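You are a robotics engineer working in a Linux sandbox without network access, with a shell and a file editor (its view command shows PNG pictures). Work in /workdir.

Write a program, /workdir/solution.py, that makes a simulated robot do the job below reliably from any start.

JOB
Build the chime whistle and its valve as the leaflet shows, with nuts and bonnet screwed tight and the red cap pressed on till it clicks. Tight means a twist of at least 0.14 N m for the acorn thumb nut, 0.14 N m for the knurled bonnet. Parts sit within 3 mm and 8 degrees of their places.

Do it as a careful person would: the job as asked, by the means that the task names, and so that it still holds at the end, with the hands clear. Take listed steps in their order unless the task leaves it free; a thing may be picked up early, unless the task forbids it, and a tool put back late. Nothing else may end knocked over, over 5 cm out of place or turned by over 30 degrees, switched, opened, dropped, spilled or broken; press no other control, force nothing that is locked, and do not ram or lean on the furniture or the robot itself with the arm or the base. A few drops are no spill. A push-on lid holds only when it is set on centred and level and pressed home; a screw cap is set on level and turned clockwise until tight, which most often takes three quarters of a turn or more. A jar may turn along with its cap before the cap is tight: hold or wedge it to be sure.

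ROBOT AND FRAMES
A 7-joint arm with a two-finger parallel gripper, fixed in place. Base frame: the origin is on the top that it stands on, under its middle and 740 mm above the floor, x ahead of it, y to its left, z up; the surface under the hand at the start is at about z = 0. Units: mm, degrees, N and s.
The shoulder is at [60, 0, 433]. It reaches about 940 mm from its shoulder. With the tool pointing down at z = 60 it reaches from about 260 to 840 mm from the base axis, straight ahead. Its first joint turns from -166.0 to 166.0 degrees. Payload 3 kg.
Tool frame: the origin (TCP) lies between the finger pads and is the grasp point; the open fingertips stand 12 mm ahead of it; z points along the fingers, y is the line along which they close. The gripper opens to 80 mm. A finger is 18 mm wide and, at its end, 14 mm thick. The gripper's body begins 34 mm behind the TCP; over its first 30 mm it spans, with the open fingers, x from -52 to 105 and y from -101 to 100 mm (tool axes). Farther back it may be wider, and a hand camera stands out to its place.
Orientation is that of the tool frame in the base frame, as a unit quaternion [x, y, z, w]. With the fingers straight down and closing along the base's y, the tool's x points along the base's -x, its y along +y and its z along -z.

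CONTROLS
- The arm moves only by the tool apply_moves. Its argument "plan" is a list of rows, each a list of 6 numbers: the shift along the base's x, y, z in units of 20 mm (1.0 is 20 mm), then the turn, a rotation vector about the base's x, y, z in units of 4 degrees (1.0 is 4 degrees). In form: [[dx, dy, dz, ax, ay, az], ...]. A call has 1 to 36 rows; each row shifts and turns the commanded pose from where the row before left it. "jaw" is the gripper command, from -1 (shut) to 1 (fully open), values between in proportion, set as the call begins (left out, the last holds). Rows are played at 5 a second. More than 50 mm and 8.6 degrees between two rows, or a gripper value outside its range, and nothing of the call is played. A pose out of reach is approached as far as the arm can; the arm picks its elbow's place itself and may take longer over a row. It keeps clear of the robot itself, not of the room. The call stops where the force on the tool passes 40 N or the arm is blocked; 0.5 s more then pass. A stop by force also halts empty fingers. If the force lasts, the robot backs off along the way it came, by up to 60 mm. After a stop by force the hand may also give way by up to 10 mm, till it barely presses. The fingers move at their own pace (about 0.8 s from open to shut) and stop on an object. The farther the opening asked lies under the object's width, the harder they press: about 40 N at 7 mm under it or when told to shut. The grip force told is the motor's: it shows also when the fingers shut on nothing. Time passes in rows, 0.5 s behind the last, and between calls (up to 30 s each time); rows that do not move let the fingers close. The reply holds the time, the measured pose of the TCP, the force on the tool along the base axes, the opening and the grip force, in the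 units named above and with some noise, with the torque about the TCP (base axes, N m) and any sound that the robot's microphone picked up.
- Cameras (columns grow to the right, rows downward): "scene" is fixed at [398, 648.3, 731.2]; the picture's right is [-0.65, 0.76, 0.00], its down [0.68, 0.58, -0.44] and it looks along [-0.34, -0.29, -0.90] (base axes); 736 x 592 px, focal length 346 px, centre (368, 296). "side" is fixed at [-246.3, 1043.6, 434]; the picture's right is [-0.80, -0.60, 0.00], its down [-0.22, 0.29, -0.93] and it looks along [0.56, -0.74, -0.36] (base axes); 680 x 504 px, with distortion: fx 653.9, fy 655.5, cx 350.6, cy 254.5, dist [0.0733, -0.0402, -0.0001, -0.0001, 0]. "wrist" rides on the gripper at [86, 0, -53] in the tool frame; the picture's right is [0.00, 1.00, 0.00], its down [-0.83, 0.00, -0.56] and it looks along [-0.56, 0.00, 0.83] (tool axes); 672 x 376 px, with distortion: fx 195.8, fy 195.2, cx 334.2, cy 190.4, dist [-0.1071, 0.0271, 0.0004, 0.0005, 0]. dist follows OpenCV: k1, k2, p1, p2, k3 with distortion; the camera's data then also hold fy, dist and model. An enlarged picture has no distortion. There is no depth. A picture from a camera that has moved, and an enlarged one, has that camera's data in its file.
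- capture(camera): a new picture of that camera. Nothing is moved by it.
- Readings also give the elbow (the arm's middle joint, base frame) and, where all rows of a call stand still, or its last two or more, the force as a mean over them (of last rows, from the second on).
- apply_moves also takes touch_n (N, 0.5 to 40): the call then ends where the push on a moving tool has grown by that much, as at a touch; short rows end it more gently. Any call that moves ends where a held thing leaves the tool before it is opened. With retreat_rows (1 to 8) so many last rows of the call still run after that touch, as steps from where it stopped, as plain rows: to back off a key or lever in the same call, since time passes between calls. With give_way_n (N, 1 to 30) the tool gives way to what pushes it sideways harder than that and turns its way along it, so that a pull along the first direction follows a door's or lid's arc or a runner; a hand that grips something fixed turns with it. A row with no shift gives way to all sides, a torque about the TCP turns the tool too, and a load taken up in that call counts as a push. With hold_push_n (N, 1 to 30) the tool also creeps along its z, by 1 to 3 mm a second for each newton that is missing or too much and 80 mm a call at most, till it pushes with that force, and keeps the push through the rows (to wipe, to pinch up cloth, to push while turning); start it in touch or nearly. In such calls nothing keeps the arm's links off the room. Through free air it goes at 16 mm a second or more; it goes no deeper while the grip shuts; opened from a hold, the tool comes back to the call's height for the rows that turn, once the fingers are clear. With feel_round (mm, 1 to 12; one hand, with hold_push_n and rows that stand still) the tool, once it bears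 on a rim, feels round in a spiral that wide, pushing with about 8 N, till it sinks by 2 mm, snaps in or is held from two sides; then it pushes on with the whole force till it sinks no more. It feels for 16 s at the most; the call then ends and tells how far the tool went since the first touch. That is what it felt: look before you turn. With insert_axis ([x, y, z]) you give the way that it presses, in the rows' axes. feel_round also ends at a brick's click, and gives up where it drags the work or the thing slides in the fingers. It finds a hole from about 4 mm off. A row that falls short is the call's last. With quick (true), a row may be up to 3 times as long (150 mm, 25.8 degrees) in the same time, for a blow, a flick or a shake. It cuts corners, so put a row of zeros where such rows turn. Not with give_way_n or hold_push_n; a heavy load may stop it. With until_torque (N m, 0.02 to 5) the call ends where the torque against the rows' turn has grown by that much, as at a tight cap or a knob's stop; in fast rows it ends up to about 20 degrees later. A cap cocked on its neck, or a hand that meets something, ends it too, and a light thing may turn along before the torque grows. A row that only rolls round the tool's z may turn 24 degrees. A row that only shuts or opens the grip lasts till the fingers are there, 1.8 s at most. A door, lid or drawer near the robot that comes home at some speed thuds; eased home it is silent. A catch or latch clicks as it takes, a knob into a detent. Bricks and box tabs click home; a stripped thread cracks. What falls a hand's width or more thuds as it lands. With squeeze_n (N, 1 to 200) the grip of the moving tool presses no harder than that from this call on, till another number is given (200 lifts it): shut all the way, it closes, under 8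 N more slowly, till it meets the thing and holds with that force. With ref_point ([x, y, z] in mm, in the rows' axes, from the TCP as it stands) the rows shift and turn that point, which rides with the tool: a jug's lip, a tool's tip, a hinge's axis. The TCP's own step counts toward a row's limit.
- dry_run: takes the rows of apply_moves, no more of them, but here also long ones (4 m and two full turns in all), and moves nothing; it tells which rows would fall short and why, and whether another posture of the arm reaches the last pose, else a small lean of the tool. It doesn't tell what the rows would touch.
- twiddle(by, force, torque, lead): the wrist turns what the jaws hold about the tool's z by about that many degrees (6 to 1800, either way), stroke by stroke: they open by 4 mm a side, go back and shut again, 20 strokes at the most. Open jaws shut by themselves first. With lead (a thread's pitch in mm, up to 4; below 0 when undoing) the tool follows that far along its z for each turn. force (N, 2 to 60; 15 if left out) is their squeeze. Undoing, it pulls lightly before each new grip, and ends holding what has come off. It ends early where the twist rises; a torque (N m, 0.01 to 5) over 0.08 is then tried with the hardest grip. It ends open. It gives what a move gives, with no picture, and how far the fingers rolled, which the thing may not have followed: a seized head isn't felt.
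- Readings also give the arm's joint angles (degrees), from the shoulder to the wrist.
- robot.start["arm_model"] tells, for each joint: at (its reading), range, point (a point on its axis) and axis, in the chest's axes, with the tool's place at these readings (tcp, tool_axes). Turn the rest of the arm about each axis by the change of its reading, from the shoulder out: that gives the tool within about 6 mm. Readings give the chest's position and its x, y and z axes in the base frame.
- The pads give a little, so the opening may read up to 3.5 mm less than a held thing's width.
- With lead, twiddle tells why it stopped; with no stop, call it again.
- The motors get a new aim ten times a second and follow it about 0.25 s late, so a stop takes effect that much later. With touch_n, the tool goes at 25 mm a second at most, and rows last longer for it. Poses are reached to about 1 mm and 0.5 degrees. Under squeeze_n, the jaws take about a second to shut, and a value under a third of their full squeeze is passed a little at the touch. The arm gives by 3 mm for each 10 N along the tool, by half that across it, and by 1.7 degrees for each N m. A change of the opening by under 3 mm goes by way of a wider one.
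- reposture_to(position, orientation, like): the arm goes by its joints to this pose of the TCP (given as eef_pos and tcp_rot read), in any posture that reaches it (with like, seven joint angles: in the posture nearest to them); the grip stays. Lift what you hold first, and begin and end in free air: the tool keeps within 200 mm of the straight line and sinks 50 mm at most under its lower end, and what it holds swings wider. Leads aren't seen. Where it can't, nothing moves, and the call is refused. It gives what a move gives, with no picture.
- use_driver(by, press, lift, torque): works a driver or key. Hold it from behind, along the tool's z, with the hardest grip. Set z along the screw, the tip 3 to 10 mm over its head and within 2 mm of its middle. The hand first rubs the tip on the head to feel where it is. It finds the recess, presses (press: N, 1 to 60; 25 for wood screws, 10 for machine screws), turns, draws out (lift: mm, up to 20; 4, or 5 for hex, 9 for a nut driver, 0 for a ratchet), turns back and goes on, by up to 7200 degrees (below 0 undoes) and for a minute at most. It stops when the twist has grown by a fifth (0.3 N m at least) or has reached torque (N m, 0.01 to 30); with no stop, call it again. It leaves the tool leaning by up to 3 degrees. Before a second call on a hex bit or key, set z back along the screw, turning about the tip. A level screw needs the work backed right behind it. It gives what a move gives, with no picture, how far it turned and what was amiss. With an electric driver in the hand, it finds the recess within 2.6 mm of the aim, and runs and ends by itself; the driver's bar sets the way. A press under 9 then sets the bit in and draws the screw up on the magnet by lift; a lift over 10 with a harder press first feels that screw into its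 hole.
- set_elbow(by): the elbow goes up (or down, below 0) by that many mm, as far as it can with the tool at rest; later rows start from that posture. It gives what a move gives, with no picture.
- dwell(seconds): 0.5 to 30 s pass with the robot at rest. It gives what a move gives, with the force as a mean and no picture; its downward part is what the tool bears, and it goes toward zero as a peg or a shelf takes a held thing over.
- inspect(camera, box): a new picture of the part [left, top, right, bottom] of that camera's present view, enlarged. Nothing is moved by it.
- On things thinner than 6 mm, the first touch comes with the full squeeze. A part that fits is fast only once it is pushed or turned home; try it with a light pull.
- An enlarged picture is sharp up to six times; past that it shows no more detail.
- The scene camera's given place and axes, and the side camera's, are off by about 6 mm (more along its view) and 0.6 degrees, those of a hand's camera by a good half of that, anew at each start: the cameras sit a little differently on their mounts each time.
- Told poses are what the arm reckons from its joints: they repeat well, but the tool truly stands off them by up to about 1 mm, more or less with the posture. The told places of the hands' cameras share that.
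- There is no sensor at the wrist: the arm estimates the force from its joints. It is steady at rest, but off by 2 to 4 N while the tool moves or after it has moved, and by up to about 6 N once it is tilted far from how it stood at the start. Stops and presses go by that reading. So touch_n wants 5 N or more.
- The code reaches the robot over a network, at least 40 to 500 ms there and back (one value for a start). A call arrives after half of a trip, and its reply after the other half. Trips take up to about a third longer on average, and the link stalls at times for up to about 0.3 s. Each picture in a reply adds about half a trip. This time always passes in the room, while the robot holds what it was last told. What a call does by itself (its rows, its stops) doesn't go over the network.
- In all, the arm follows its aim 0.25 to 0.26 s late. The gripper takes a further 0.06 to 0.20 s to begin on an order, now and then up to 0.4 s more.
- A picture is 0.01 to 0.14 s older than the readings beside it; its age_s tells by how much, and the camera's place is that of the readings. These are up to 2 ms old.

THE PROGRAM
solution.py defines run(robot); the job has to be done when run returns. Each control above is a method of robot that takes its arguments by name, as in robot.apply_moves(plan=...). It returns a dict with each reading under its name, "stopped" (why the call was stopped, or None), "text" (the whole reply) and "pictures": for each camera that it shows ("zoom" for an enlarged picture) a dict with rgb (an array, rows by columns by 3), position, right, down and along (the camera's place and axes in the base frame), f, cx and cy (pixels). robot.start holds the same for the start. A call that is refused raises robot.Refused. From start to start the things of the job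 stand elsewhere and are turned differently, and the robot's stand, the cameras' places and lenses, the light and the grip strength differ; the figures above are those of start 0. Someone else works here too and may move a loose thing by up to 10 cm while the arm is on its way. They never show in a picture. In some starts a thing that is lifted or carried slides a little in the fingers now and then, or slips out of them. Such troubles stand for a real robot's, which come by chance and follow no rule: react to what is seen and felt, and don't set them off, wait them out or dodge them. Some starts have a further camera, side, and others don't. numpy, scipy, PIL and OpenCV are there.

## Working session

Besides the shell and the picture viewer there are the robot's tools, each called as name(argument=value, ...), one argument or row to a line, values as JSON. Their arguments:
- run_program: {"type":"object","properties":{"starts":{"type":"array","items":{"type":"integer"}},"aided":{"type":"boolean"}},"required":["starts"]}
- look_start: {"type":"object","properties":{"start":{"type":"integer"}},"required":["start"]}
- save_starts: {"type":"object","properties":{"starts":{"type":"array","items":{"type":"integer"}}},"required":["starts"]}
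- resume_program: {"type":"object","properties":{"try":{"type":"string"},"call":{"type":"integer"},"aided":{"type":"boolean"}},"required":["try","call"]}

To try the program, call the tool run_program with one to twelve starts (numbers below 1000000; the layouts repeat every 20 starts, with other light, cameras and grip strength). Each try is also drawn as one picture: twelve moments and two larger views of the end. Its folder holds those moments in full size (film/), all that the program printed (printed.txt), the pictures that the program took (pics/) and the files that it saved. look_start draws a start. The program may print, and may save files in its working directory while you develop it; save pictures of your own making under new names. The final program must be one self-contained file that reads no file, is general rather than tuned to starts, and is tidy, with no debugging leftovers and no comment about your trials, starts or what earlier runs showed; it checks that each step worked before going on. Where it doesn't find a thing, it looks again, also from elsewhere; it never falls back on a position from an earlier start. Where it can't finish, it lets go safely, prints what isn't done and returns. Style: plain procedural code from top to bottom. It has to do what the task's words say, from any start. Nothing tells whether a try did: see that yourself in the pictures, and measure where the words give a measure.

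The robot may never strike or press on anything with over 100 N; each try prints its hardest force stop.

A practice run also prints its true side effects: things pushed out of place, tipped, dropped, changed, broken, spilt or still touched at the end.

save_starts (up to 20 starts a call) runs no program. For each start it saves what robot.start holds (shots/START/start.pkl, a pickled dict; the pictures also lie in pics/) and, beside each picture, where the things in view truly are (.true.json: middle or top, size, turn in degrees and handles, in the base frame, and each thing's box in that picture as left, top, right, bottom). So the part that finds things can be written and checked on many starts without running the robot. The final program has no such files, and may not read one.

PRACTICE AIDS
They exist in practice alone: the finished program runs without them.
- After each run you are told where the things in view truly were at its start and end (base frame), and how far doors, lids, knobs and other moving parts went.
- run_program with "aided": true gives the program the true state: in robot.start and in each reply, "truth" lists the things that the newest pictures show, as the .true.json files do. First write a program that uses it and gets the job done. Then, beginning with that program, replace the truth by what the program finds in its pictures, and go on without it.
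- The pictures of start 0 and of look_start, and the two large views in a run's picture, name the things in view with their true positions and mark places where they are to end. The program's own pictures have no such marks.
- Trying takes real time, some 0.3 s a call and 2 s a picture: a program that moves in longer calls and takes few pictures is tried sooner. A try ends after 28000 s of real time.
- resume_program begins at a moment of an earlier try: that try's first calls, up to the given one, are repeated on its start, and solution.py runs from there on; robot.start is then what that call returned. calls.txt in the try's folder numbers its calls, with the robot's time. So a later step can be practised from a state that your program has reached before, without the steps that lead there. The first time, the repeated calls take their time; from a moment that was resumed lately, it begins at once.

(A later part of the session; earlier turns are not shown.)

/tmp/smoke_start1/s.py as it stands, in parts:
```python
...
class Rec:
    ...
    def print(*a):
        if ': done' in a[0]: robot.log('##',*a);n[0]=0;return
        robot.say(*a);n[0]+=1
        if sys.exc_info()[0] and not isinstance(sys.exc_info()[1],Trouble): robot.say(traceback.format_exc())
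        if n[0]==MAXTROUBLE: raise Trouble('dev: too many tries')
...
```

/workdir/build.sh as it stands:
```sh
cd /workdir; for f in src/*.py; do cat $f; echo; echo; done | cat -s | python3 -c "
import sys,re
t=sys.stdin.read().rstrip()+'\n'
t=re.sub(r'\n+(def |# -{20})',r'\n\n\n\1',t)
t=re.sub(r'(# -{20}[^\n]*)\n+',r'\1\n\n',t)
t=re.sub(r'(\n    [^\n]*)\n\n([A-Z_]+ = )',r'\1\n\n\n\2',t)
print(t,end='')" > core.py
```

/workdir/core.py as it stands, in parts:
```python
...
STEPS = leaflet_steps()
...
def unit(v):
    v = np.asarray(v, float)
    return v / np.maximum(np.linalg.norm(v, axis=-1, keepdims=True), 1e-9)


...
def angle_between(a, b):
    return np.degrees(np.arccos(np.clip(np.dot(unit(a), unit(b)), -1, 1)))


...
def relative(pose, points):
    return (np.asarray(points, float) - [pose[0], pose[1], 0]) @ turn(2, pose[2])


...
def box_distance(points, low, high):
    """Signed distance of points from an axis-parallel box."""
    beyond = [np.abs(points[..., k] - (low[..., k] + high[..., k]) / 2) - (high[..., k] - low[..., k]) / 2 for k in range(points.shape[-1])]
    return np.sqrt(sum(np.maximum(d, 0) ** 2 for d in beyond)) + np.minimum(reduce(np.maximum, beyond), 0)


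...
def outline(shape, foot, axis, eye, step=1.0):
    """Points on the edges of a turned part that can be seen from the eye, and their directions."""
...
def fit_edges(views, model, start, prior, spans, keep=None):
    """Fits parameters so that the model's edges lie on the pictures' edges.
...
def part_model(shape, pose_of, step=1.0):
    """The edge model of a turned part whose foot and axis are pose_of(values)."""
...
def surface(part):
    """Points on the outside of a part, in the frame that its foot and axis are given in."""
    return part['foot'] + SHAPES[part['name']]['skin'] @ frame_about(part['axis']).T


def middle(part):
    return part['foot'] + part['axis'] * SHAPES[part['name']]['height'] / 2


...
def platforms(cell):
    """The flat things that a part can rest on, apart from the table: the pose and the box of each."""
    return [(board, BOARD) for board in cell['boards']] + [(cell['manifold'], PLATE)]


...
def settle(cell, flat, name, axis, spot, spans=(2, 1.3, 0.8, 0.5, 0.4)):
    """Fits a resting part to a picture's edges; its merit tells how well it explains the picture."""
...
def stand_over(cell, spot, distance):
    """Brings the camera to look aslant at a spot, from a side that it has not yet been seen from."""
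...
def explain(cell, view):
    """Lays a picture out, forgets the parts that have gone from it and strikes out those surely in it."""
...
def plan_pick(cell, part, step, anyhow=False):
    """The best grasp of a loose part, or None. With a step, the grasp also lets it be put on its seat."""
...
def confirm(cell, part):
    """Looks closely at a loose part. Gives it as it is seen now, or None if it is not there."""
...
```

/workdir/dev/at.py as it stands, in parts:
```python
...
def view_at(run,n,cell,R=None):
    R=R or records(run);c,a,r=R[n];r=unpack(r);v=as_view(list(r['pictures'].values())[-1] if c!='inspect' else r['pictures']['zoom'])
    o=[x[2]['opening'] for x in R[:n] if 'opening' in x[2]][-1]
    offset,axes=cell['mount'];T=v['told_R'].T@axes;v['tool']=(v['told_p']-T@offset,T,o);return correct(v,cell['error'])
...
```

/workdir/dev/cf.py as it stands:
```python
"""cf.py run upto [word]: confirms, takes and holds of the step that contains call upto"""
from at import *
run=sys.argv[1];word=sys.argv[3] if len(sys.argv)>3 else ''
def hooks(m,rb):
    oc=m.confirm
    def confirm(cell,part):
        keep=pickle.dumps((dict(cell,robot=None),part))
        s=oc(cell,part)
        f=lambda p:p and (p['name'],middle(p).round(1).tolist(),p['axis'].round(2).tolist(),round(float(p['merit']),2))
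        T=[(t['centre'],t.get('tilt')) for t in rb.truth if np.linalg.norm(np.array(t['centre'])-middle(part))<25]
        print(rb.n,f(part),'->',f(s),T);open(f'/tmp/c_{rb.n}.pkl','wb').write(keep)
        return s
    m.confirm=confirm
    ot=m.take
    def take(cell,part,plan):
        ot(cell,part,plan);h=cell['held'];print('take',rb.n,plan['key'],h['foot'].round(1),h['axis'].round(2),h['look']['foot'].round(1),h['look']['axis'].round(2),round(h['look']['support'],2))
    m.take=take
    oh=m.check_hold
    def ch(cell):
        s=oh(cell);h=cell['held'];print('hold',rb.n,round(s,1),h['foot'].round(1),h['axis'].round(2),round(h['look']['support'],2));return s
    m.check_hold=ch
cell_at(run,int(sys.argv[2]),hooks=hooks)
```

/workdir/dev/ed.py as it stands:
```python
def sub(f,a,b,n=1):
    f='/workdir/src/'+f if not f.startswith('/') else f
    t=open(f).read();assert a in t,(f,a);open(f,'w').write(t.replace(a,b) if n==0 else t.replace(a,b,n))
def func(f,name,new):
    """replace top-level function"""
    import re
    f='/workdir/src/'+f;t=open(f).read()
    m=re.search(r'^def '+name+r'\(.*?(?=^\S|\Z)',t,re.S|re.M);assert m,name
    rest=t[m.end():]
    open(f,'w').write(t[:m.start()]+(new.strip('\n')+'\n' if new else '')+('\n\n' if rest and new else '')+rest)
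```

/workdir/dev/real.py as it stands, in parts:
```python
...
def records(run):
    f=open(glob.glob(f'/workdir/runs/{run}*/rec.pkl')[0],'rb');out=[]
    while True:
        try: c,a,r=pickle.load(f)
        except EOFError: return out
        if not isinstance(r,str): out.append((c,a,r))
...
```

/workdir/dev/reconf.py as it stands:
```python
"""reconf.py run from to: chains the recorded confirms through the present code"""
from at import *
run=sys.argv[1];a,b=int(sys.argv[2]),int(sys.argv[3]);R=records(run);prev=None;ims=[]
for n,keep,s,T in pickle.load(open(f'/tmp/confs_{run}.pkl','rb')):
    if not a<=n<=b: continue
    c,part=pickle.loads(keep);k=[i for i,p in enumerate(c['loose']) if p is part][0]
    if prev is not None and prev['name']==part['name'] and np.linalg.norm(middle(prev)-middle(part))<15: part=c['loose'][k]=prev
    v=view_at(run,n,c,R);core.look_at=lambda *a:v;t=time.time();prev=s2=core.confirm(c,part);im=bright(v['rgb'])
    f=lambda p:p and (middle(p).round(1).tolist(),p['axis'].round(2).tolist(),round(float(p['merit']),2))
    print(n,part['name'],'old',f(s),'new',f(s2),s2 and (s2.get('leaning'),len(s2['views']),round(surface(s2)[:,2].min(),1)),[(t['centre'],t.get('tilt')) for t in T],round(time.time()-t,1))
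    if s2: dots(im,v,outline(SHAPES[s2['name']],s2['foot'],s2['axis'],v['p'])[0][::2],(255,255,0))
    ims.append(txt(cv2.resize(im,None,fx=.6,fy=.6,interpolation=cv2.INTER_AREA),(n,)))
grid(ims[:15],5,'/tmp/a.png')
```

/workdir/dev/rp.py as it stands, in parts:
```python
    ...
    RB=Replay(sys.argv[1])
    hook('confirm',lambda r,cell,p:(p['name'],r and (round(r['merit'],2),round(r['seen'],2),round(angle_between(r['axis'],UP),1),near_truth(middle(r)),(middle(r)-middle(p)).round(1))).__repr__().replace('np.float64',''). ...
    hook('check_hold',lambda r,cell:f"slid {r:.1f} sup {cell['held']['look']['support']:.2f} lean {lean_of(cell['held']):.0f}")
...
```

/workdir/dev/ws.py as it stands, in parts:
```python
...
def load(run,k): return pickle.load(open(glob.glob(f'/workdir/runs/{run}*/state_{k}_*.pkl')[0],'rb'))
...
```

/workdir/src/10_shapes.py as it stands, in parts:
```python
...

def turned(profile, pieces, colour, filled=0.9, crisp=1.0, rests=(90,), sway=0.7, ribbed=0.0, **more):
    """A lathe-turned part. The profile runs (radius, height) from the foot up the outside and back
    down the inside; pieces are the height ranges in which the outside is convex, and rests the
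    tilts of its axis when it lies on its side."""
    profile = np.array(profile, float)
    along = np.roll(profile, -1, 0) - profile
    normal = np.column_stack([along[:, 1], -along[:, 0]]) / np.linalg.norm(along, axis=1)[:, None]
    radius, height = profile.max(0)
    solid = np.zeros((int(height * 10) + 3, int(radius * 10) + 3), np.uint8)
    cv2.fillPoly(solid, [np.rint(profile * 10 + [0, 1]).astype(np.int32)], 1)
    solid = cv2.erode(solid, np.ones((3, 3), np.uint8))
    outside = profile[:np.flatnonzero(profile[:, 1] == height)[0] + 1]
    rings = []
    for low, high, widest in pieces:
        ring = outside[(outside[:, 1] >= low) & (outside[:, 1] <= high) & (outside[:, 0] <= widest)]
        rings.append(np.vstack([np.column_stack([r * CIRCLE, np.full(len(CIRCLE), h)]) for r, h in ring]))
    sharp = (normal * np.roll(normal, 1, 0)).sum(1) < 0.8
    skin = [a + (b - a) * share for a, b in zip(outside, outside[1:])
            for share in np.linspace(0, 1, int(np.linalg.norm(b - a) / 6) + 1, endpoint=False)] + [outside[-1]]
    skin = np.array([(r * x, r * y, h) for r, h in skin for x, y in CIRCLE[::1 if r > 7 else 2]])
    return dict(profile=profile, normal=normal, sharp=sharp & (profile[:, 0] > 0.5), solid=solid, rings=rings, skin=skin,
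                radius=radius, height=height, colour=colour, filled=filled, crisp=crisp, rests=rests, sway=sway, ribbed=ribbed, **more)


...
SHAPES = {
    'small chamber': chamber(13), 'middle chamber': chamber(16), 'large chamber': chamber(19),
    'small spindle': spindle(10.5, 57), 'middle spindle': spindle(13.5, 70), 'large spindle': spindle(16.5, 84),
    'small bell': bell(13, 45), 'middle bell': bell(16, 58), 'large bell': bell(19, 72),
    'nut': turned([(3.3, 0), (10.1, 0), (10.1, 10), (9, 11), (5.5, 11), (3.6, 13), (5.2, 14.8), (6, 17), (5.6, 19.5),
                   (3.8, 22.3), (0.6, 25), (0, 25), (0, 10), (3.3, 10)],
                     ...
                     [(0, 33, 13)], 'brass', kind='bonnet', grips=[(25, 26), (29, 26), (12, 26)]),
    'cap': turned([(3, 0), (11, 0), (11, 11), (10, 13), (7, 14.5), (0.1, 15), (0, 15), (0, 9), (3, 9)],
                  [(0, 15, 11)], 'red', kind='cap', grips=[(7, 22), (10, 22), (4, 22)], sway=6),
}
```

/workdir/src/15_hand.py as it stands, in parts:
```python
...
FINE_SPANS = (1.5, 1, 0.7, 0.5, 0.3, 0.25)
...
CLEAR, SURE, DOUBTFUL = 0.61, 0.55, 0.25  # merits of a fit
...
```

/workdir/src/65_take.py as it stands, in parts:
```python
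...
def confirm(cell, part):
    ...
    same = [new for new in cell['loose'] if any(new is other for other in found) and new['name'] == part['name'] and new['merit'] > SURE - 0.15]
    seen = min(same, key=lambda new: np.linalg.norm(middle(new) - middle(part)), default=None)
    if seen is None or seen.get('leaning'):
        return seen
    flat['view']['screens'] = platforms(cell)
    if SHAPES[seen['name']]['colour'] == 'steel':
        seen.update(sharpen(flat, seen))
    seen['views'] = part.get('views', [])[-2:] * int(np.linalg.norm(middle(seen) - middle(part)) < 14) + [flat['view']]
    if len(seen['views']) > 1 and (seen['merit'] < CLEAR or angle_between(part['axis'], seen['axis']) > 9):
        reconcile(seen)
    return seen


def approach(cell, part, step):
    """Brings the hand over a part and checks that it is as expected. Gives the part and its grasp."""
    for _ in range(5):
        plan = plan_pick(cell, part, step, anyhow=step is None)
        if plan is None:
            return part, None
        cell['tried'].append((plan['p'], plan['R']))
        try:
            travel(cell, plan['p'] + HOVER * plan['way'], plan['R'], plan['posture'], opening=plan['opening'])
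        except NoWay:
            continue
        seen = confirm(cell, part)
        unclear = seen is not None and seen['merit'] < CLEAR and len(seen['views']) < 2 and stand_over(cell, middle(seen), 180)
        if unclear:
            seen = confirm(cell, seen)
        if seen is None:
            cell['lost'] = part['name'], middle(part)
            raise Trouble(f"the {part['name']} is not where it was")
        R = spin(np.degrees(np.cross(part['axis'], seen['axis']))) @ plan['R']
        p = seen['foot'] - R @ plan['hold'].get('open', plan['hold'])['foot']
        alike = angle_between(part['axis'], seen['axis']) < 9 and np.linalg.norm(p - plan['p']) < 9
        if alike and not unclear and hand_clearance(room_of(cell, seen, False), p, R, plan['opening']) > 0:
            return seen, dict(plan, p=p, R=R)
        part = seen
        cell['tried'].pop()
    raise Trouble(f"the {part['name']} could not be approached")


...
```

View /tmp/a.png

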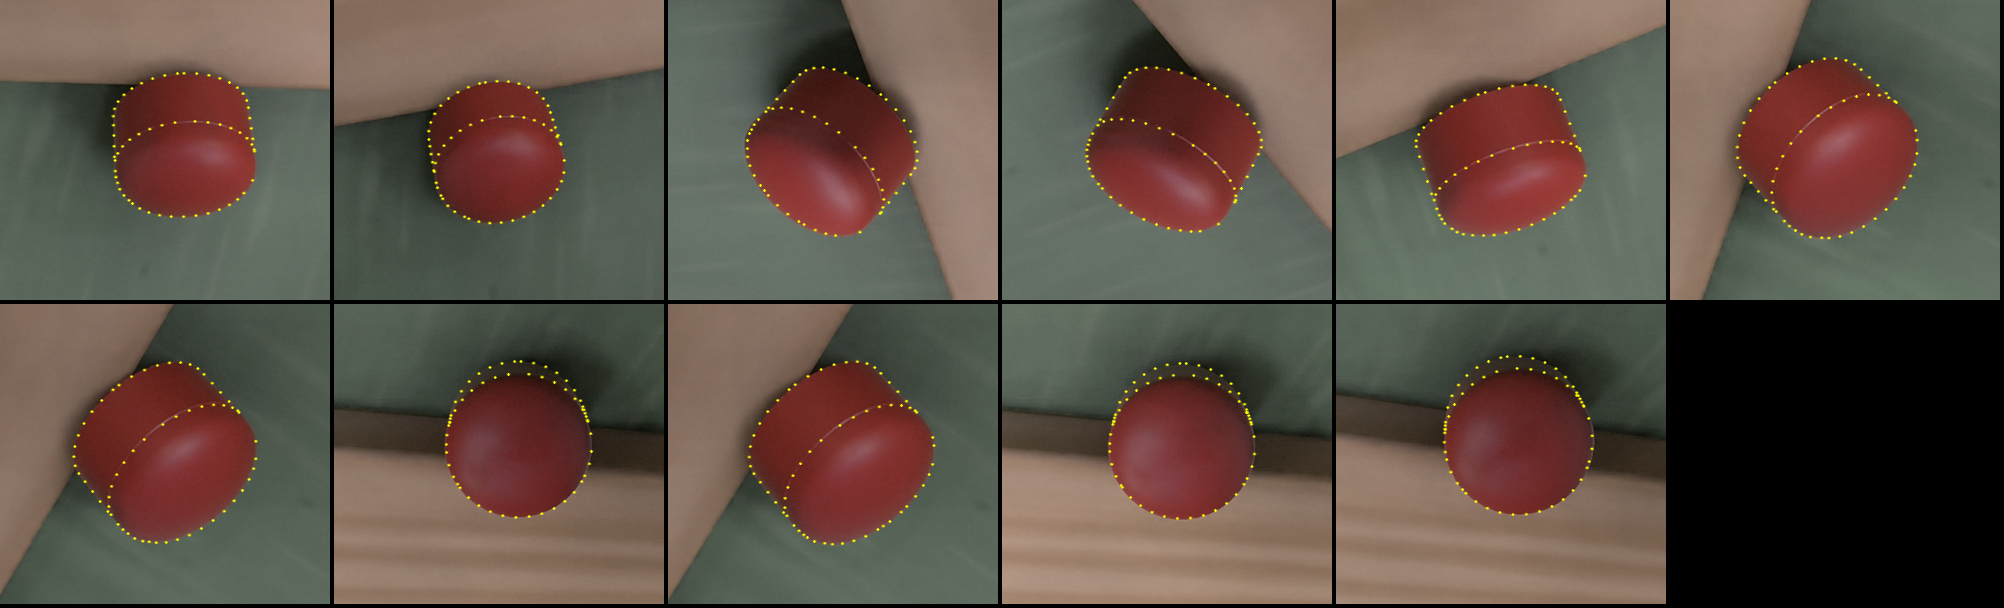

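```bash
cd /workdir; cat dev/reg.py | head -50; cat > /tmp/e.py <<'E'
from ed import *
sub('10_shapes.py',"""turned([(3, 0), (11, 0), (11, 11), (10, 13), (7, 14.5), (0.1, 15), (0, 15), (0, 9), (3, 9)],
                  [(0, 15, 11)], 'red',""","""turned([(3, 0), (11, 0), (11, 9), (10.8, 11.3), (9.8, 13), (7.7, 14.2), (5, 14.8), (0.1, 15), (0, 15), (0, 9), (3, 9)],
                  [(0, 15, 11)], 'red', seam=9,""")
sub('10_shapes.py',"sharp = (normal * np.roll(normal, 1, 0)).sum(1) < 0.8","sharp = ((normal * np.roll(normal, 1, 0)).sum(1) < 0.8) | (profile[:, 1] == seam)")
sub('10_shapes.py',"ribbed=0.0, **more):","ribbed=0.0, seam=-1, **more):")
E
dev/py /tmp/e.py; sh build.sh; dev/py -c "
from dv import *
print(SHAPES['cap']['sharp'])"; dev/py dev/reconf.py 028_start239 640 840| sed 's/np.float64//g' | cut -c1-200; cat > /tmp/t.py <<'E'
from at import *
for f in sorted(glob.glob('/tmp/confs_*.pkl')):
    run=f[11:-4];R=None
    for n,keep,s,T in pickle.load(open(f,'rb')):
        if s and s['name']=='cap' and '239' not in f:
            R=R or records(run);c,part=pickle.loads(keep);v=view_at(run,n,c,R);core.look_at=lambda *a:v;s2=core.confirm(c,part)
            print(run,n,middle(s),s['axis'],round(s['merit'],2),middle(s2),s2['axis'],round(s2['merit'],2))
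E
dev/py /tmp/t.py
```

```text
"""reg.py old|new runs...: detection from scratch on the survey's close looks"""
from at import *
NM={'steam chamber':'chamber','whistle spindle':'spindle','whistle bell':'bell','valve ':'','acorn thumb ':'','knurled ':'','red ':'','push ':''}
def nm(s):
    for a,b in NM.items(): s=s.replace(a,b)
    return 'cap' if 'cap' in s else s
tot=np.zeros(5);t0=time.time()
for run in sys.argv[2:]:
    m=own_code('026_start203') if sys.argv[1]=='old' else core
    R=records(run);f=sorted(glob.glob(f'runs/{run}*/state_*'),key=lambda f:int(f[:-4].split('_')[-1]))[0];N=int(f[:-4].split('_')[-1]);c0=pickle.load(open(f,'rb'))
    c0['table']=c0['table']*(relative(c0['leaflet'],np.dstack([MAP,0*MAP[...,0]]))[...,0]<211) if m is core else c0['table']
    for n,(k,a,r) in enumerate(R[:N]):
        if k=='inspect' and n>16 and a['box']!=list(TILE) and 'truth' in r:
            c=dict(c0,loose=[]);v=view_at(run,n,c,R);T=r['truth'];T=T['things'] if isinstance(T,dict) else T
            for p in m.parts_in(c,m.explain(c,v)):
                if p['seen']<.6: continue
                ok=any(nm(t['name'])==p['name'] and np.linalg.norm(t['centre']-middle(p))<5 for t in T) or p['name']=='cap' and p['merit']>.6
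                tot[(0 if p['merit']>SURE else 1) if ok else (2 if p['merit']>SURE else 3 if p['merit']>SURE-.2 else 4)]+=1
                if not ok and p['merit']>SURE-.1: print('  false',run,n,p['name'],middle(p).round(),p['axis'].round(1),round(p['merit'],2))
    print(run,tot,round(time.time()-t0),flush=True)
[ True  True  True False False False False False False False  True]
642 cap old ([348.4, 185.2, 11.8], [0.31, -0.94, 0.11], 0.68) new ([348.6, 184.9, 11.0], [0.35, -0.94, -0.0], 0.67) (None, 1, (0.0)) [] 0.9
646 cap old ([346.0, 187.3, 11.2], [-0.98, 0.2, 0.03], 0.47) new ([347.5, 188.1, 12.7], [-0.19, 0.57, 0.8], 0.92) (True, 2, (0.1)) [] 2.8
650 cap old ([348.2, 185.3, 17.5], [-0.0, 0.0, -1.0], 0.47) new ([347.5, 188.2, 12.7], [-0.19, 0.58, 0.79], 1.07) (True, 2, (0.0)) [] 0.1
654 cap old ([346.9, 185.8, 11.0], [-0.11, -0.99, -0.01], 0.58) new ([347.1, 188.0, 12.4], [-0.2, 0.56, 0.8], 1.05) (True, 2, (-0.2)) [] 0.2
659 cap old ([346.9, 188.2, 11.1], [-0.74, 0.67, -0.03], 0.67) new ([347.2, 188.5, 12.4], [-0.18, 0.57, 0.8], 1.08) (True, 2, (-0.2)) [] 0.1
663 cap old ([348.5, 189.3, 11.1], [0.41, 0.91, -0.02], 0.63) new ([347.3, 188.6, 12.3], [-0.19, 0.57, 0.8], 1.06) (True, 2, (-0.3)) [] 0.1
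667 cap old ([348.8, 185.8, 11.1], [0.59, -0.81, -0.03], 0.69) new ([347.4, 188.2, 12.3], [-0.18, 0.57, 0.8], 1.08) (True, 2, (-0.2)) [] 0.2
671 cap old ([349.2, 187.2, 11.0], [0.97, -0.23, 0.0], 0.48) new ([347.4, 188.5, 12.4], [-0.18, 0.56, 0.81], 1.07) (True, 2, (-0.1)) [] 0.1
676 cap old ([347.5, 187.9, 11.9], [-0.09, 0.99, 0.13], 0.59) new ([347.4, 188.3, 12.3], [-0.18, 0.56, 0.81], 1.1) (True, 2, (-0.2)) [] 0.1
680 cap old ([347.0, 190.0, 11.1], [-0.51, 0.86, -0.03], 0.52) new ([347.1, 188.4, 12.2], [-0.19, 0.56, 0.81], 1.11) (True, 2, (-0.4)) [] 0.1
684 cap old ([346.7, 185.3, 11.7], [-0.42, -0.9, 0.1], 0.54) new ([347.7, 188.2, 12.2], [-0.19, 0.57, 0.8], 1.08) (True, 2, (-0.4)) [] 0.2
688 cap old ([346.4, 188.9, 11.0], [-0.65, 0.76, 0.0], 0.56) new ([347.5, 188.3, 12.1], [-0.19, 0.58, 0.79], 1.05) (True, 2, (-0.5)) [] 0.2
693 cap old ([347.3, 185.2, 11.2], [-0.27, -0.96, 0.03], 0.75) new ([347.7, 188.2, 12.1], [-0.2, 0.57, 0.8], 1.11) (True, 2, (-0.5)) [] 0.1
697 cap old ([346.4, 188.5, 11.2], [-0.71, 0.7, 0.03], 0.54) new ([347.7, 187.9, 12.2], [-0.2, 0.57, 0.8], 1.05) (True, 2, (-0.5)) [] 0.2
702 cap old ([347.7, 189.2, 11.0], [-0.15, 0.99, -0.0], 0.57) new ([347.5, 187.5, 12.2], [-0.19, 0.56, 0.81], 1.11) (True, 2, (-0.4)) [] 0.2
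707 cap old ([348.1, 186.8, 11.0], [0.66, -0.76, 0.0], 0.51) new ([347.3, 187.9, 12.0], [-0.19, 0.57, 0.8], 1.13) (True, 2, (-0.6)) [] 0.2
712 cap old ([347.5, 185.3, 11.1], [-0.23, -0.97, 0.01], 0.73) new ([347.7, 188.3, 12.2], [-0.2, 0.57, 0.8], 1.1) (True, 2, (-0.5)) [] 0.1
716 cap old ([346.1, 188.7, 11.4], [-0.71, 0.7, 0.05], 0.53) new ([347.6, 188.1, 12.1], [-0.2, 0.57, 0.8], 1.05) (True, 2, (-0.5)) [] 0.1
721 cap old ([348.2, 185.6, 11.3], [-0.18, -0.98, 0.04], 0.54) new ([347.6, 187.4, 12.3], [-0.19, 0.56, 0.81], 1.11) (True, 2, (-0.3)) [] 0.2
726 cap old ([346.2, 188.4, 11.3], [-0.77, 0.63, 0.04], 0.55) new ([347.7, 188.1, 12.2], [-0.2, 0.56, 0.8], 1.05) (True, 2, (-0.4)) [] 0.1
731 cap old ([347.4, 188.8, 11.0], [-0.44, 0.9, -0.01], 0.54) new ([347.8, 187.7, 12.2], [-0.18, 0.56, 0.81], 1.09) (True, 2, (-0.3)) [] 0.2
736 cap old ([348.7, 187.0, 11.2], [0.99, -0.12, -0.07], 0.59) new ([347.6, 188.4, 12.3], [-0.19, 0.56, 0.81], 1.07) (True, 2, (-0.2)) [] 0.2
740 cap old ([348.2, 185.0, 17.5], [-0.0, 0.0, -1.0], 0.46) new ([347.3, 187.9, 12.3], [-0.18, 0.57, 0.8], 1.05) (True, 2, (-0.3)) [] 0.1
744 cap old ([347.1, 185.5, 11.0], [-0.07, -1.0, -0.01], 0.59) new ([347.3, 187.6, 12.2], [-0.2, 0.56, 0.8], 1.08) (True, 2, (-0.3)) [] 0.3
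749 cap old ([347.3, 188.0, 11.1], [-0.75, 0.66, -0.03], 0.65) new ([347.5, 188.4, 12.2], [-0.18, 0.57, 0.8], 1.08) (True, 2, (-0.4)) [] 0.2
753 cap old ([348.2, 189.1, 11.1], [0.37, 0.93, -0.02], 0.62) new ([347.2, 188.3, 12.3], [-0.18, 0.57, 0.8], 1.06) (True, 2, (-0.3)) [] 0.1
757 cap old ([348.8, 186.0, 11.1], [0.59, -0.81, -0.03], 0.71) new ([347.4, 188.5, 12.3], [-0.17, 0.57, 0.8], 1.08) (True, 2, (-0.3)) [] 0.1
761 cap old ([347.2, 189.1, 11.8], [-0.27, 0.96, 0.12], 0.44) new ([347.3, 188.7, 12.3], [-0.17, 0.55, 0.82], 1.09) (True, 2, (-0.1)) [] 0.1
767 cap old ([347.5, 190.0, 11.1], [-0.53, 0.85, -0.04], 0.54) new ([347.1, 188.4, 12.4], [-0.17, 0.55, 0.82], 1.13) (True, 2, (-0.1)) [] 0.2
771 cap old ([346.2, 187.0, 11.3], [-1.0, -0.01, 0.05], 0.62) new ([347.8, 188.2, 12.4], [-0.19, 0.56, 0.8], 1.08) (True, 2, (-0.2)) [] 0.1
775 cap old ([346.6, 188.5, 7.5], [-0.0, 0.0, 1.0], 0.48) new ([347.5, 188.2, 12.4], [-0.18, 0.57, 0.8], 1.05) (True, 2, (-0.2)) [] 0.1
779 cap old ([347.3, 188.1, 7.5], [0.0, 0.0, -1.0], 0.51) new ([347.2, 188.5, 12.3], [-0.18, 0.56, 0.81], 1.14) (True, 2, (-0.2)) [] 0.1
783 cap old ([347.1, 188.7, 7.5], [0.0, -0.0, -1.0], 0.45) new ([347.2, 188.6, 12.4], [-0.17, 0.54, 0.82], 1.04) (True, 2, (0.0)) [] 0.2
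808 cap old ([412.7, -106.8, 7.5], [0.0, 0.0, -1.0], 0.51) new ([412.7, -106.8, 7.5], [0.0, 0.0, -1.0], 0.53) (None, 1, (0.0)) [] 2.0
830 cap old ([425.4, -148.9, 7.5], [0.0, 0.0, 1.0], 0.75) new ([425.3, -148.9, 7.5], [0.0, 0.0, 1.0], 0.86) (None, 1, (0.0)) [] 0.2
028_start221 646 [ 316.29 -410.12    7.5 ] [-0. -0.  1.] 0.79 [ 316.38 -410.09    7.5 ] [-0.  0.  1.] 0.9
028_start228 652 [359.98 228.53  17.5 ] [0. 0. 1.] 0.8 [359.91 228.51  17.5 ] [-0. -0.  1.] 0.88
028_start236 626 [ 318.93 -294.48   17.5 ] [-0.  0.  1.] 0.79 [ 318.87 -294.49   17.5 ] [-0. -0.  1.] 0.86
028_start238 677 [347.01 -12.38   7.5 ] [0. 0. 1.] 0.81 [346.97 -12.38   7.5 ] [-0.  0.  1.] 0.86
028_start246 703 [ 246.18 -252.87    7.5 ] [0. 0. 1.] 0.74 [ 246.14 -252.82    7.5 ] [0. 0. 1.] 0.81
028_start246 718 [ 245.84 -252.33    7.5 ] [-0. -0.  1.] 0.76 [ 245.78 -252.32    7.5 ] [-0. -0.  1.] 0.79
```

```bash
cd /workdir; cat > /tmp/e.py <<'E'
from ed import *
sub('65_take.py',"""    if len(seen['views']) > 1 and (seen['merit'] < CLEAR or angle_between(part['axis'], seen['axis']) > 9):
""","""    if len(seen['views']) > 1:
""")
sub('65_take.py',"""        unclear = seen is not None and seen['merit'] < CLEAR and len(seen['views']) < 2 and stand_over(cell, middle(seen), 180)
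""","""        unclear = seen is not None and needs_second_look(cell, seen) and stand_over(cell, middle(seen), 180)
""")
sub('65_take.py',"def approach(",'''def needs_second_look(cell, part):
    """Whether a part has been seen closely only once, and either fits poorly or may be propped on an edge."""
    gap = min(box_distance(relative(pose, surface(part)), *box).min() for pose, box in platforms(cell))
    propped = gap < 2.5 and part['axis'][2] < 0.99 and surface(part)[:, 2].min() < 1
    return len(part['views']) < 2 and (part['merit'] < CLEAR or propped)


def approach(''')
E
dev/py /tmp/e.py; sh build.sh; for r in 221 228 233 236 237 238 246; do dev/py dev/reconf.py 028_start$r 0 900 | sed 's/np.float64//g' | grep -E "\((True|None), [23]" | cut -c1-230; done; dev/py dev/reconf.py 028_start239 800 820 | cut -c1-200; cat > /tmp/t.py <<'E'
from at import *
n,keep,s,T=[x for x in pickle.load(open('/tmp/confs_028_start239.pkl','rb')) if x[0]==646][0]
c,part=pickle.loads(keep);ax=unit(np.array([-.19,.57,.8]));part.update(axis=ax,foot=np.array([347.5,188.1,12.7])-7.5*ax)
r=plan_pick(c,part,STEPS[15]);print(r and (r['key'],r['cost'],r['R'][:,2]))
E
dev/py /tmp/t.py
```

```text
135 large chamber old ([571.2, 108.7, 20.5], [-0.0, 0.0, 1.0], 0.79) new ([571.2, 108.7, 20.5], [-0.0, -0.0, 1.0], 0.79) (None, 2, (10.0)) [([571.0, 108.0, 21.0], 0)] 3.8
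239 small bell old ([664.2, 224.7, 22.5], [0.0, -0.0, 1.0], 0.72) new ([664.2, 224.7, 22.5], [0.0, -0.0, 1.0], 0.72) (None, 2, (0.0)) [([664.0, 224.0, 23.0], 0)] 3.4
462 spring old ([490.4, 107.8, 5.9], [-0.94, -0.34, -0.0], 0.75) new ([490.4, 107.8, 5.9], [-0.94, -0.34, -0.0], 0.75) (None, 2, (0.5)) [([491.0, 107.0, 6.0], 90)] 2.2
466 spring old ([491.0, 106.7, 5.9], [-0.94, -0.35, 0.0], 0.69) new ([491.0, 106.7, 5.9], [-0.94, -0.35, 0.0], 0.69) (None, 3, (0.5)) [([491.0, 107.0, 6.0], 90)] 3.6
492 spring old ([550.8, 25.9, 5.7], [-1.0, 0.02, -0.0], 0.68) new ([550.8, 25.9, 5.7], [-1.0, 0.02, -0.0], 0.68) (None, 2, (0.0)) [([550.0, 26.0, 6.0], 90)] 2.4
494 spring old ([550.9, 25.7, 5.7], [-1.0, 0.03, 0.0], 0.67) new ([550.9, 25.7, 5.7], [-1.0, 0.03, 0.0], 0.67) (None, 3, (0.1)) [([550.0, 26.0, 6.0], 90)] 3.4
517 spring old ([551.1, 26.1, 5.9], [0.86, 0.52, 0.0], 0.84) new ([550.3, 25.7, 6.0], [0.86, 0.52, 0.01], 0.91) (None, 3, (0.5)) [([550.0, 25.0, 6.0], 90)] 4.1
192 large spindle old ([413.6, -217.4, 22.6], [-0.24, -0.96, -0.15], 0.59) new ([414.3, -215.5, 19.0], [-0.23, -0.96, -0.19], 0.77) (True, 2, (5.0)) [([413.0, -217.0, 20.0], 99)] 4.1
348 large bell old ([225.0, -7.1, 46.0], [0.0, -0.0, 1.0], 0.7) new ([225.0, -7.1, 46.0], [0.0, -0.0, 1.0], 0.7) (None, 2, (10.0)) [([226.0, -7.0, 46.0], 0)] 4.2
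334 nut old ([327.1, -28.2, 12.5], [-0.0, 0.0, 1.0], 0.76) new ([327.1, -28.2, 12.5], [-0.0, 0.0, 1.0], 0.76) (None, 2, (0.0)) [([327.0, -29.0, 13.0], 0)] 3.3
442 nut old ([530.1, 27.9, 8.1], [0.73, -0.53, -0.44], 0.67) new ([531.4, 27.1, 10.0], [0.83, -0.56, -0.04], 0.75) (None, 2, (0.0)) [([531.0, 27.0, 10.0], 90)] 3.6
447 nut old ([526.0, 30.5, 12.5], [0.0, -0.0, 1.0], 0.55) new ([532.1, 26.6, 10.5], [0.83, -0.55, 0.04], 0.71) (None, 3, (0.0)) [([531.0, 27.0, 10.0], 90)] 3.9
449 nut old ([525.4, 30.7, 12.5], [-0.0, -0.0, 1.0], 0.56) new ([532.1, 26.9, 10.6], [0.83, -0.55, 0.04], 0.72) (None, 3, (0.0)) [([531.0, 27.0, 10.0], 90)] 4.0
173 middle spindle old ([589.2, 414.5, 10.6], [-0.47, 0.87, -0.11], 0.72) new ([589.2, 414.5, 10.6], [-0.47, 0.87, -0.11], 0.72) (None, 2, (0.0)) [([588.0, 416.0, 10.0], 96)] 4.0
466 nut old ([424.9, -350.2, 8.2], [0.44, -0.77, -0.46], 0.71) new ([424.9, -350.2, 8.2], [0.44, -0.77, -0.46], 0.77) (None, 2, (0.0)) [([425.0, -349.0, 8.0], 117)] 2.9
256 large bell old ([543.2, 545.8, 19.6], [0.93, -0.37, 0.02], 0.69) new ([543.2, 545.8, 19.6], [0.93, -0.37, 0.02], 0.69) (None, 2, (0.0)) [([543.0, 545.0, 19.0], 90)] 4.7
276 large bell old ([434.4, 494.6, 46.0], [0.0, -0.0, 1.0], 0.67) new ([434.4, 494.6, 46.0], [0.0, -0.0, 1.0], 0.67) (None, 2, (10.0)) [([434.0, 493.0, 46.0], 180)] 5.6
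303 large bell old ([225.2, 323.4, 36.0], [0.0, -0.0, 1.0], 0.71) new ([225.2, 323.4, 36.0], [0.0, -0.0, 1.0], 0.71) (None, 2, (0.0)) [] 5.7
326 large bell old ([224.4, 324.2, 36.0], [0.0, -0.0, 1.0], 0.64) new ([224.4, 324.2, 36.0], [0.0, -0.0, 1.0], 0.64) (None, 3, (0.0)) [([225.0, 326.0, 36.0], 180)] 7.6
330 large bell old ([225.2, 326.2, 36.0], [-0.0, -0.0, -1.0], 0.77) new ([225.2, 326.2, 36.0], [-0.0, -0.0, -1.0], 0.77) (None, 3, (0.0)) [([225.0, 326.0, 36.0], 180)] 6.5
334 large bell old ([224.6, 325.8, 36.0], [-0.0, 0.0, -1.0], 0.61) new ([224.6, 325.8, 36.0], [-0.0, 0.0, -1.0], 0.61) (None, 3, (0.0)) [([225.0, 326.0, 36.0], 180)] 7.9
718 cap old ([245.8, -252.3, 7.5], [-0.0, -0.0, 1.0], 0.76) new ([245.8, -252.3, 7.5], [-0.0, -0.0, 1.0], 0.8) (None, 2, (0.0)) [] 2.0
808 cap old ([412.7, -106.8, 7.5], [0.0, 0.0, -1.0], 0.51) new ([412.7, -106.8, 7.5], [0.0, 0.0, -1.0], 0.53) (None, 1, np.float64(0.0)) [] 2.3
((0, (10, 22), 0, 6), np.float64(4.481235987239706), array([ 0.19, -0.57, -0.8 ]))
```

View /tmp/a.png

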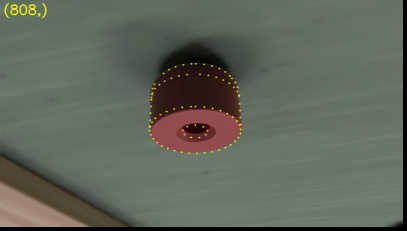

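```bash
cd /workdir; cat > /tmp/e.py <<'E'
from ed import *
sub('10_shapes.py',"turned([(3, 0), (11, 0), (11, 9), (10.8, 11.3), (9.8, 13), (7.7, 14.2), (5, 14.8), (0.1, 15), (0, 15), (0, 9), (3, 9)],","turned([(4.7, 0), (11, 0), (11, 9), (10.8, 11.3), (9.8, 13), (7.7, 14.2), (5, 14.8), (0.1, 15), (0, 15), (0, 9), (3, 9), (3, 1.7)],")
E
dev/py /tmp/e.py; sh build.sh; grep -n "##" runs/028_start246/trace.txt | sed -n 7,16p; dev/py dev/cf.py 028_start246 360 | cut -c1-200;  dev/py dev/reconf.py 028_start246 250 360 | sed 's/np.float64//g' | cut -c1-60
```

```text
233:## small bell: done
255:## middle bell: done
273:## large bell: the large bell slipped out of the fingers
394:## large bell: done
458:## nut on the small bell: done
520:## nut on the middle bell: done
586:## nut on the large bell: done
587:## spring: the spring is not in sight
622:## spring: done
648:## plunger: done
252 ('large bell', [517.2, 482.1, 19.3], [0.91, -0.4, 0.01], 0.73) -> ('large bell', [543.2, 545.7, 19.6], [0.93, -0.37, -0.01], 0.63) []
256 ('large bell', [543.2, 545.7, 19.6], [0.93, -0.37, -0.01], 0.63) -> ('large bell', [543.2, 545.8, 19.6], [0.93, -0.37, 0.02], 0.69) [([543.0, 545.0, 19.0], 90)]
take 261 (80, (14, 38), 0, 0) [-12.6   0.7   3.2] [ 0.99  0.   -0.17] [-12.5   0.7   2.7] [ 0.99  0.   -0.16] 0.84
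large bell: the large bell slipped out of the fingers
272 ('large bell', [434.2, 493.8, 46.0], [-0.0, -0.0, -1.0], 0.67) -> ('large bell', [432.2, 492.2, 46.0], [-0.0, -0.0, 1.0], 0.67) [([434.0, 493.0, 46.0], 180)]
276 ('large bell', [432.2, 492.2, 46.0], [-0.0, -0.0, 1.0], 0.67) -> ('large bell', [434.4, 494.6, 46.0], [0.0, -0.0, 1.0], 0.67) [([434.0, 493.0, 46.0], 180)]
take 281 (0, (57, 38), 0, 0) [ 0.3  0.5 57.2] [-0. -0. -1.] [ 0.2  0.5 56.5] [ 0.02 -0.   -1.  ] 0.67
299 ('large bell', [226.1, 324.3, 36.0], [0.0, 0.0, -1.0], 0.79) -> ('large bell', [224.1, 322.4, 36.0], [0.0, -0.0, 1.0], 0.62) []
303 ('large bell', [224.1, 322.4, 36.0], [0.0, -0.0, 1.0], 0.62) -> ('large bell', [225.2, 323.4, 36.0], [0.0, -0.0, 1.0], 0.71) []
take 308 (0, (57, 38), 0, 0) [-0.5  0.5 57.5] [ 0. -0. -1.] [-2.   0.5 57.1] [ 0.03 -0.   -1.  ] 0.68
326 ('large bell', [225.6, 326.9, 36.0], [0.0, 0.0, -1.0], 0.76) -> ('large bell', [224.4, 324.2, 36.0], [0.0, -0.0, 1.0], 0.64) [([225.0, 326.0, 36.0], 180)]
330 ('large bell', [224.4, 324.2, 36.0], [0.0, -0.0, 1.0], 0.64) -> ('large bell', [225.2, 326.2, 36.0], [-0.0, -0.0, -1.0], 0.77) [([225.0, 326.0, 36.0], 180)]
334 ('large bell', [225.2, 326.2, 36.0], [-0.0, -0.0, -1.0], 0.77) -> ('large bell', [224.6, 325.8, 36.0], [-0.0, 0.0, -1.0], 0.61) [([225.0, 326.0, 36.0], 180)]
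take 339 (154, (14, 38), 0, 0) [ -6.5   0.5 -12.7] [0.44 0.   0.9 ] [ -8.7   0.5 -11.1] [0.47 0.   0.88] 0.64
358 ('large bell', [223.7, 327.8, 19.4], [0.86, -0.5, 0.01], 0.61) -> ('large bell', [223.4, 327.6, 19.6], [0.87, -0.5, 0.02], 0.65) [([223.0, 327.0, 19.0], 90)]
252 large bell old ([543.2, 545.7, 19.6], [0.93, -0.37, -0.0
256 large bell old ([543.2, 545.8, 19.6], [0.93, -0.37, 0.02
272 large bell old ([432.2, 492.2, 46.0], [-0.0, -0.0, 1.0],
276 large bell old ([434.4, 494.6, 46.0], [0.0, -0.0, 1.0], 
299 large bell old ([224.1, 322.4, 36.0], [0.0, -0.0, 1.0], 
303 large bell old ([225.2, 323.4, 36.0], [0.0, -0.0, 1.0], 
326 large bell old ([224.4, 324.2, 36.0], [0.0, -0.0, 1.0], 
330 large bell old ([225.2, 326.2, 36.0], [-0.0, -0.0, -1.0]
334 large bell old ([224.6, 325.8, 36.0], [-0.0, 0.0, -1.0],
358 large bell old ([223.4, 327.6, 19.6], [0.87, -0.5, 0.02]
```

View /tmp/a.png

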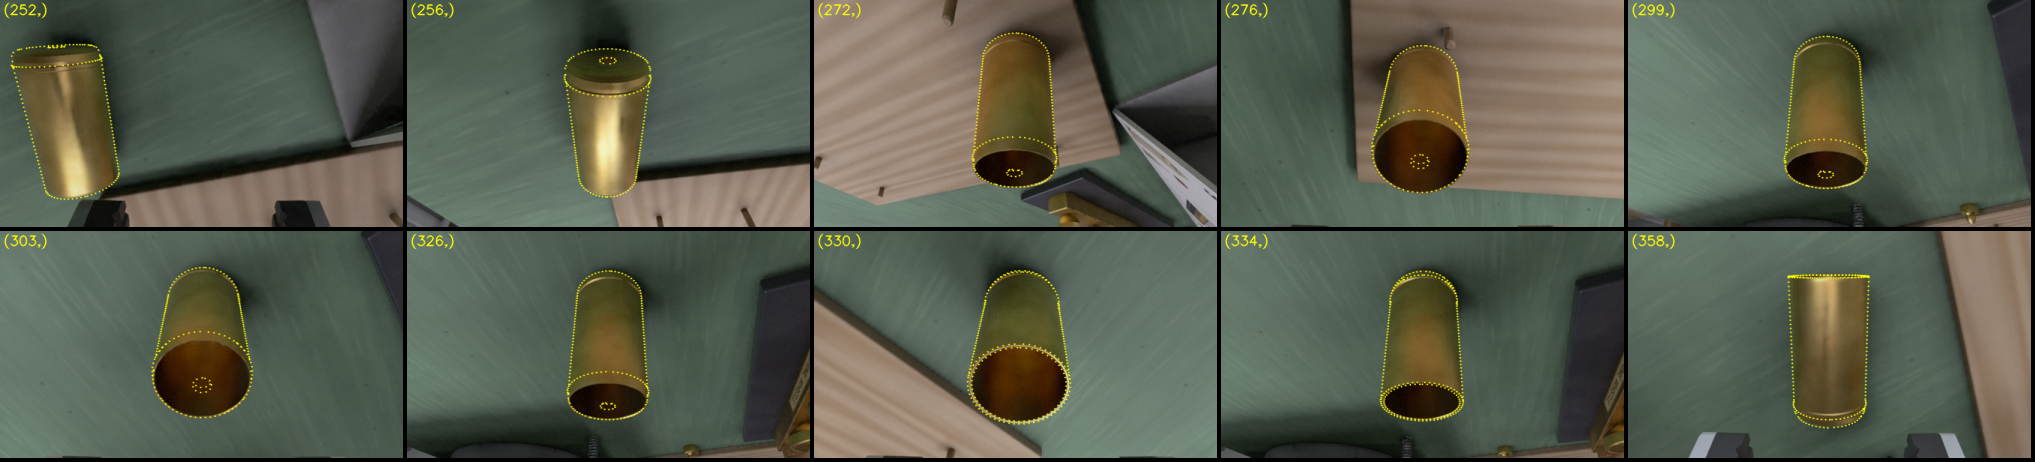

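```bash
cd /workdir; cat > /tmp/t.py <<'E'
from at import *
def bore(view,part):
    sh=SHAPES[part['name']]
    keep=lambda v,P:np.linalg.norm(P-part['foot']-sh['height']*part['axis'],axis=1)<4
    model=part_model(sh,lambda x:(part['foot']+x,part['axis']),0.5)
    n=keep(view,outline(sh,part['foot'],part['axis'],view['p'],.5)[0]).sum()
    return round(fit_edges([view],model,np.zeros(3),[.7,.7,.7],(1,.6,.4,.3),keep)[1],2),int(n),round(float(unit(view['p']-part['foot']-sh['height']*part['axis'])@part['axis']),2)
for f in sorted(glob.glob('/tmp/confs_*.pkl')):
    run=f[11:-4];R=records(run)
    for n,keep,s,T in pickle.load(open(f,'rb')):
        if s and SHAPES[s['name']]['kind'] in('bell','bonnet'):
            c,part=pickle.loads(keep);v=view_at(run,n,c,R);c['loose']=[];flat=explain(c,v)
            o=[]
            for sg in (1,-1):
                q=settle(c,flat,s['name'],sg*s['axis'],middle(s)*[1,1,0],(3,2)+FINE_SPANS[:5]);o.append((round(q['axis'][2]),round(q['merit'],2),bore(v,q)))
            print(run[-3:],n,s['name'],[t.get('tilt') for t in T],o)
E
dev/py /tmp/t.py | sed 's/np.float64//g'
```

```text
221 225 small bell [0] [(1, (0.73), ((0.78), 43, 0.76)), (-1, (0.49), (0.0, 0, -0.86))]
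221 239 small bell [0] [(1, (0.65), ((0.65), 43, 0.76)), (-1, (0.4), (0.0, 0, -0.86))]
221 265 middle bell [0] [(1, (0.66), ((0.62), 43, 0.75)), (-1, (0.45), (0.0, 0, -0.88))]
221 288 large bell [0] [(1, (0.67), ((0.63), 43, 0.65)), (-1, (0.36), (0.0, 0, -0.85))]
221 565 bonnet [0] [(1, (0.88), ((0.84), 43, 0.9)), (-1, (0.53), (0.0, 0, -0.94))]
228 212 small bell [0] [(1, (0.75), ((0.73), 43, 0.79)), (-1, (0.49), (0.0, 0, -0.88))]
228 235 middle bell [0] [(1, (0.76), ((0.76), 43, 0.79)), (-1, (0.51), (0.0, 0, -0.89))]
228 258 large bell [0] [(1, (0.46), ((0.75), 43, 0.78)), (-1, (0.35), (0.0, 0, -0.91))]
228 568 bonnet [90] [(0, (0.68), ((0.9), 43, 0.68)), (0, (0.57), (0.0, 0, -0.79))]
233 282 small bell [0] [(1, (0.71), ((0.76), 43, 0.66)), (-1, (0.42), (0.0, 0, -0.81))]
233 298 small bell [90] [(0, (0.71), ((0.89), 43, 0.74)), (0, (0.49), (0.0, 0, -0.86))]
233 323 middle bell [0] [(1, (0.74), ((0.81), 43, 0.77)), (-1, (0.5), (0.0, 0, -0.88))]
233 346 large bell [] [(1, (0.61), ((0.56), 43, 0.71)), (-1, (0.37), (0.0, 0, -0.86))]
233 348 large bell [0] [(1, (0.66), ((0.55), 43, 0.66)), (-1, (0.37), (0.0, 0, -0.86))]
236 226 small bell [0] [(1, (0.74), ((0.8), 43, 0.76)), (-1, (0.44), (0.0, 0, -0.86))]
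236 249 middle bell [0] [(1, (0.69), ((0.54), 43, 0.75)), (-1, (0.42), (0.0, 0, -0.88))]
236 278 large bell [0] [(1, (0.77), ((0.56), 43, 0.76)), (-1, (0.49), (0.0, 0, -0.89))]
236 547 bonnet [0] [(1, (0.87), ((0.96), 43, 0.96)), (-1, (0.48), ((0.08), 20, -0.98))]
237 187 small bell [0] [(1, (0.8), ((0.84), 43, 0.76)), (-1, (0.51), (0.0, 0, -0.87))]
237 210 middle bell [0] [(1, (0.75), ((0.7), 43, 0.83)), (-1, (0.44), (0.0, 0, -0.92))]
237 234 large bell [0] [(1, (0.69), ((0.57), 43, 0.76)), (-1, (0.45), (0.0, 0, -0.9))]
238 220 small bell [0] [(1, (0.82), ((0.87), 43, 0.91)), (-1, (0.54), (0.0, 0, -0.95))]
238 249 middle bell [0] [(1, (0.72), ((0.74), 43, 0.76)), (-1, (0.51), (0.0, 0, -0.88))]
238 277 large bell [0] [(1, (0.7), ((0.71), 43, 0.76)), (-1, (0.46), (0.0, 0, -0.9))]
238 597 bonnet [0] [(1, (0.88), ((0.89), 43, 0.78)), (-1, (0.56), (0.0, 0, -0.86))]
239 215 small bell [0] [(1, (0.73), ((0.79), 43, 0.74)), (-1, (0.44), (0.0, 0, -0.86))]
239 238 middle bell [0] [(1, (0.7), ((0.8), 43, 0.89)), (-1, (0.46), (0.0, 0, -0.95))]
239 262 large bell [0] [(1, (0.76), ((0.75), 43, 0.74)), (-1, (0.46), (0.0, 0, -0.89))]
239 551 bonnet [0] [(1, (0.87), ((0.94), 43, 0.95)), (-1, (0.44), ((0.22), 18, -0.97))]
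246 206 small bell [0] [(1, (0.65), ((0.74), 43, 0.77)), (-1, (0.45), (0.0, 0, -0.87))]
246 228 middle bell [0] [(1, (0.61), ((0.64), 43, 0.77)), (-1, (0.39), (0.0, 0, -0.89))]
246 252 large bell [] [(0, (0.53), ((0.76), 43, 0.08)), (0, (0.51), (0.0, 0, -0.48))]
246 256 large bell [90] [(0, (0.55), ((0.71), 43, 0.32)), (0, (0.41), (0.0, 0, -0.73))]
246 272 large bell [180] [(1, (0.63), ((0.61), 43, 0.46)), (-1, (0.52), (0.0, 0, -0.75))]
246 276 large bell [180] [(1, (0.62), ((0.39), 43, 0.77)), (-1, (0.59), (0.0, 0, -0.9))]
246 299 large bell [] [(1, (0.56), ((0.53), 43, 0.45)), (-1, (0.5), (0.0, 0, -0.75))]
246 303 large bell [] [(1, (0.65), ((0.39), 43, 0.78)), (-1, (0.59), (0.0, 0, -0.91))]
246 326 large bell [180] [(1, (0.59), ((0.47), 43, 0.45)), (-1, (0.5), (0.0, 0, -0.75))]
246 330 large bell [180] [(-1, (0.71), (0.0, 0, -0.9)), (1, (0.56), ((0.5), 43, 0.77))]
246 334 large bell [180] [(-1, (0.52), (0.0, 0, -0.75)), (1, (0.55), ((0.45), 43, 0.46))]
246 358 large bell [90] [(0, (0.54), (0.0, 0, -0.48)), (0, (0.37), ((0.86), 43, 0.06))]
246 622 bonnet [0] [(1, (0.81), ((0.84), 43, 0.79)), (-1, (0.51), (0.0, 0, -0.86))]
```

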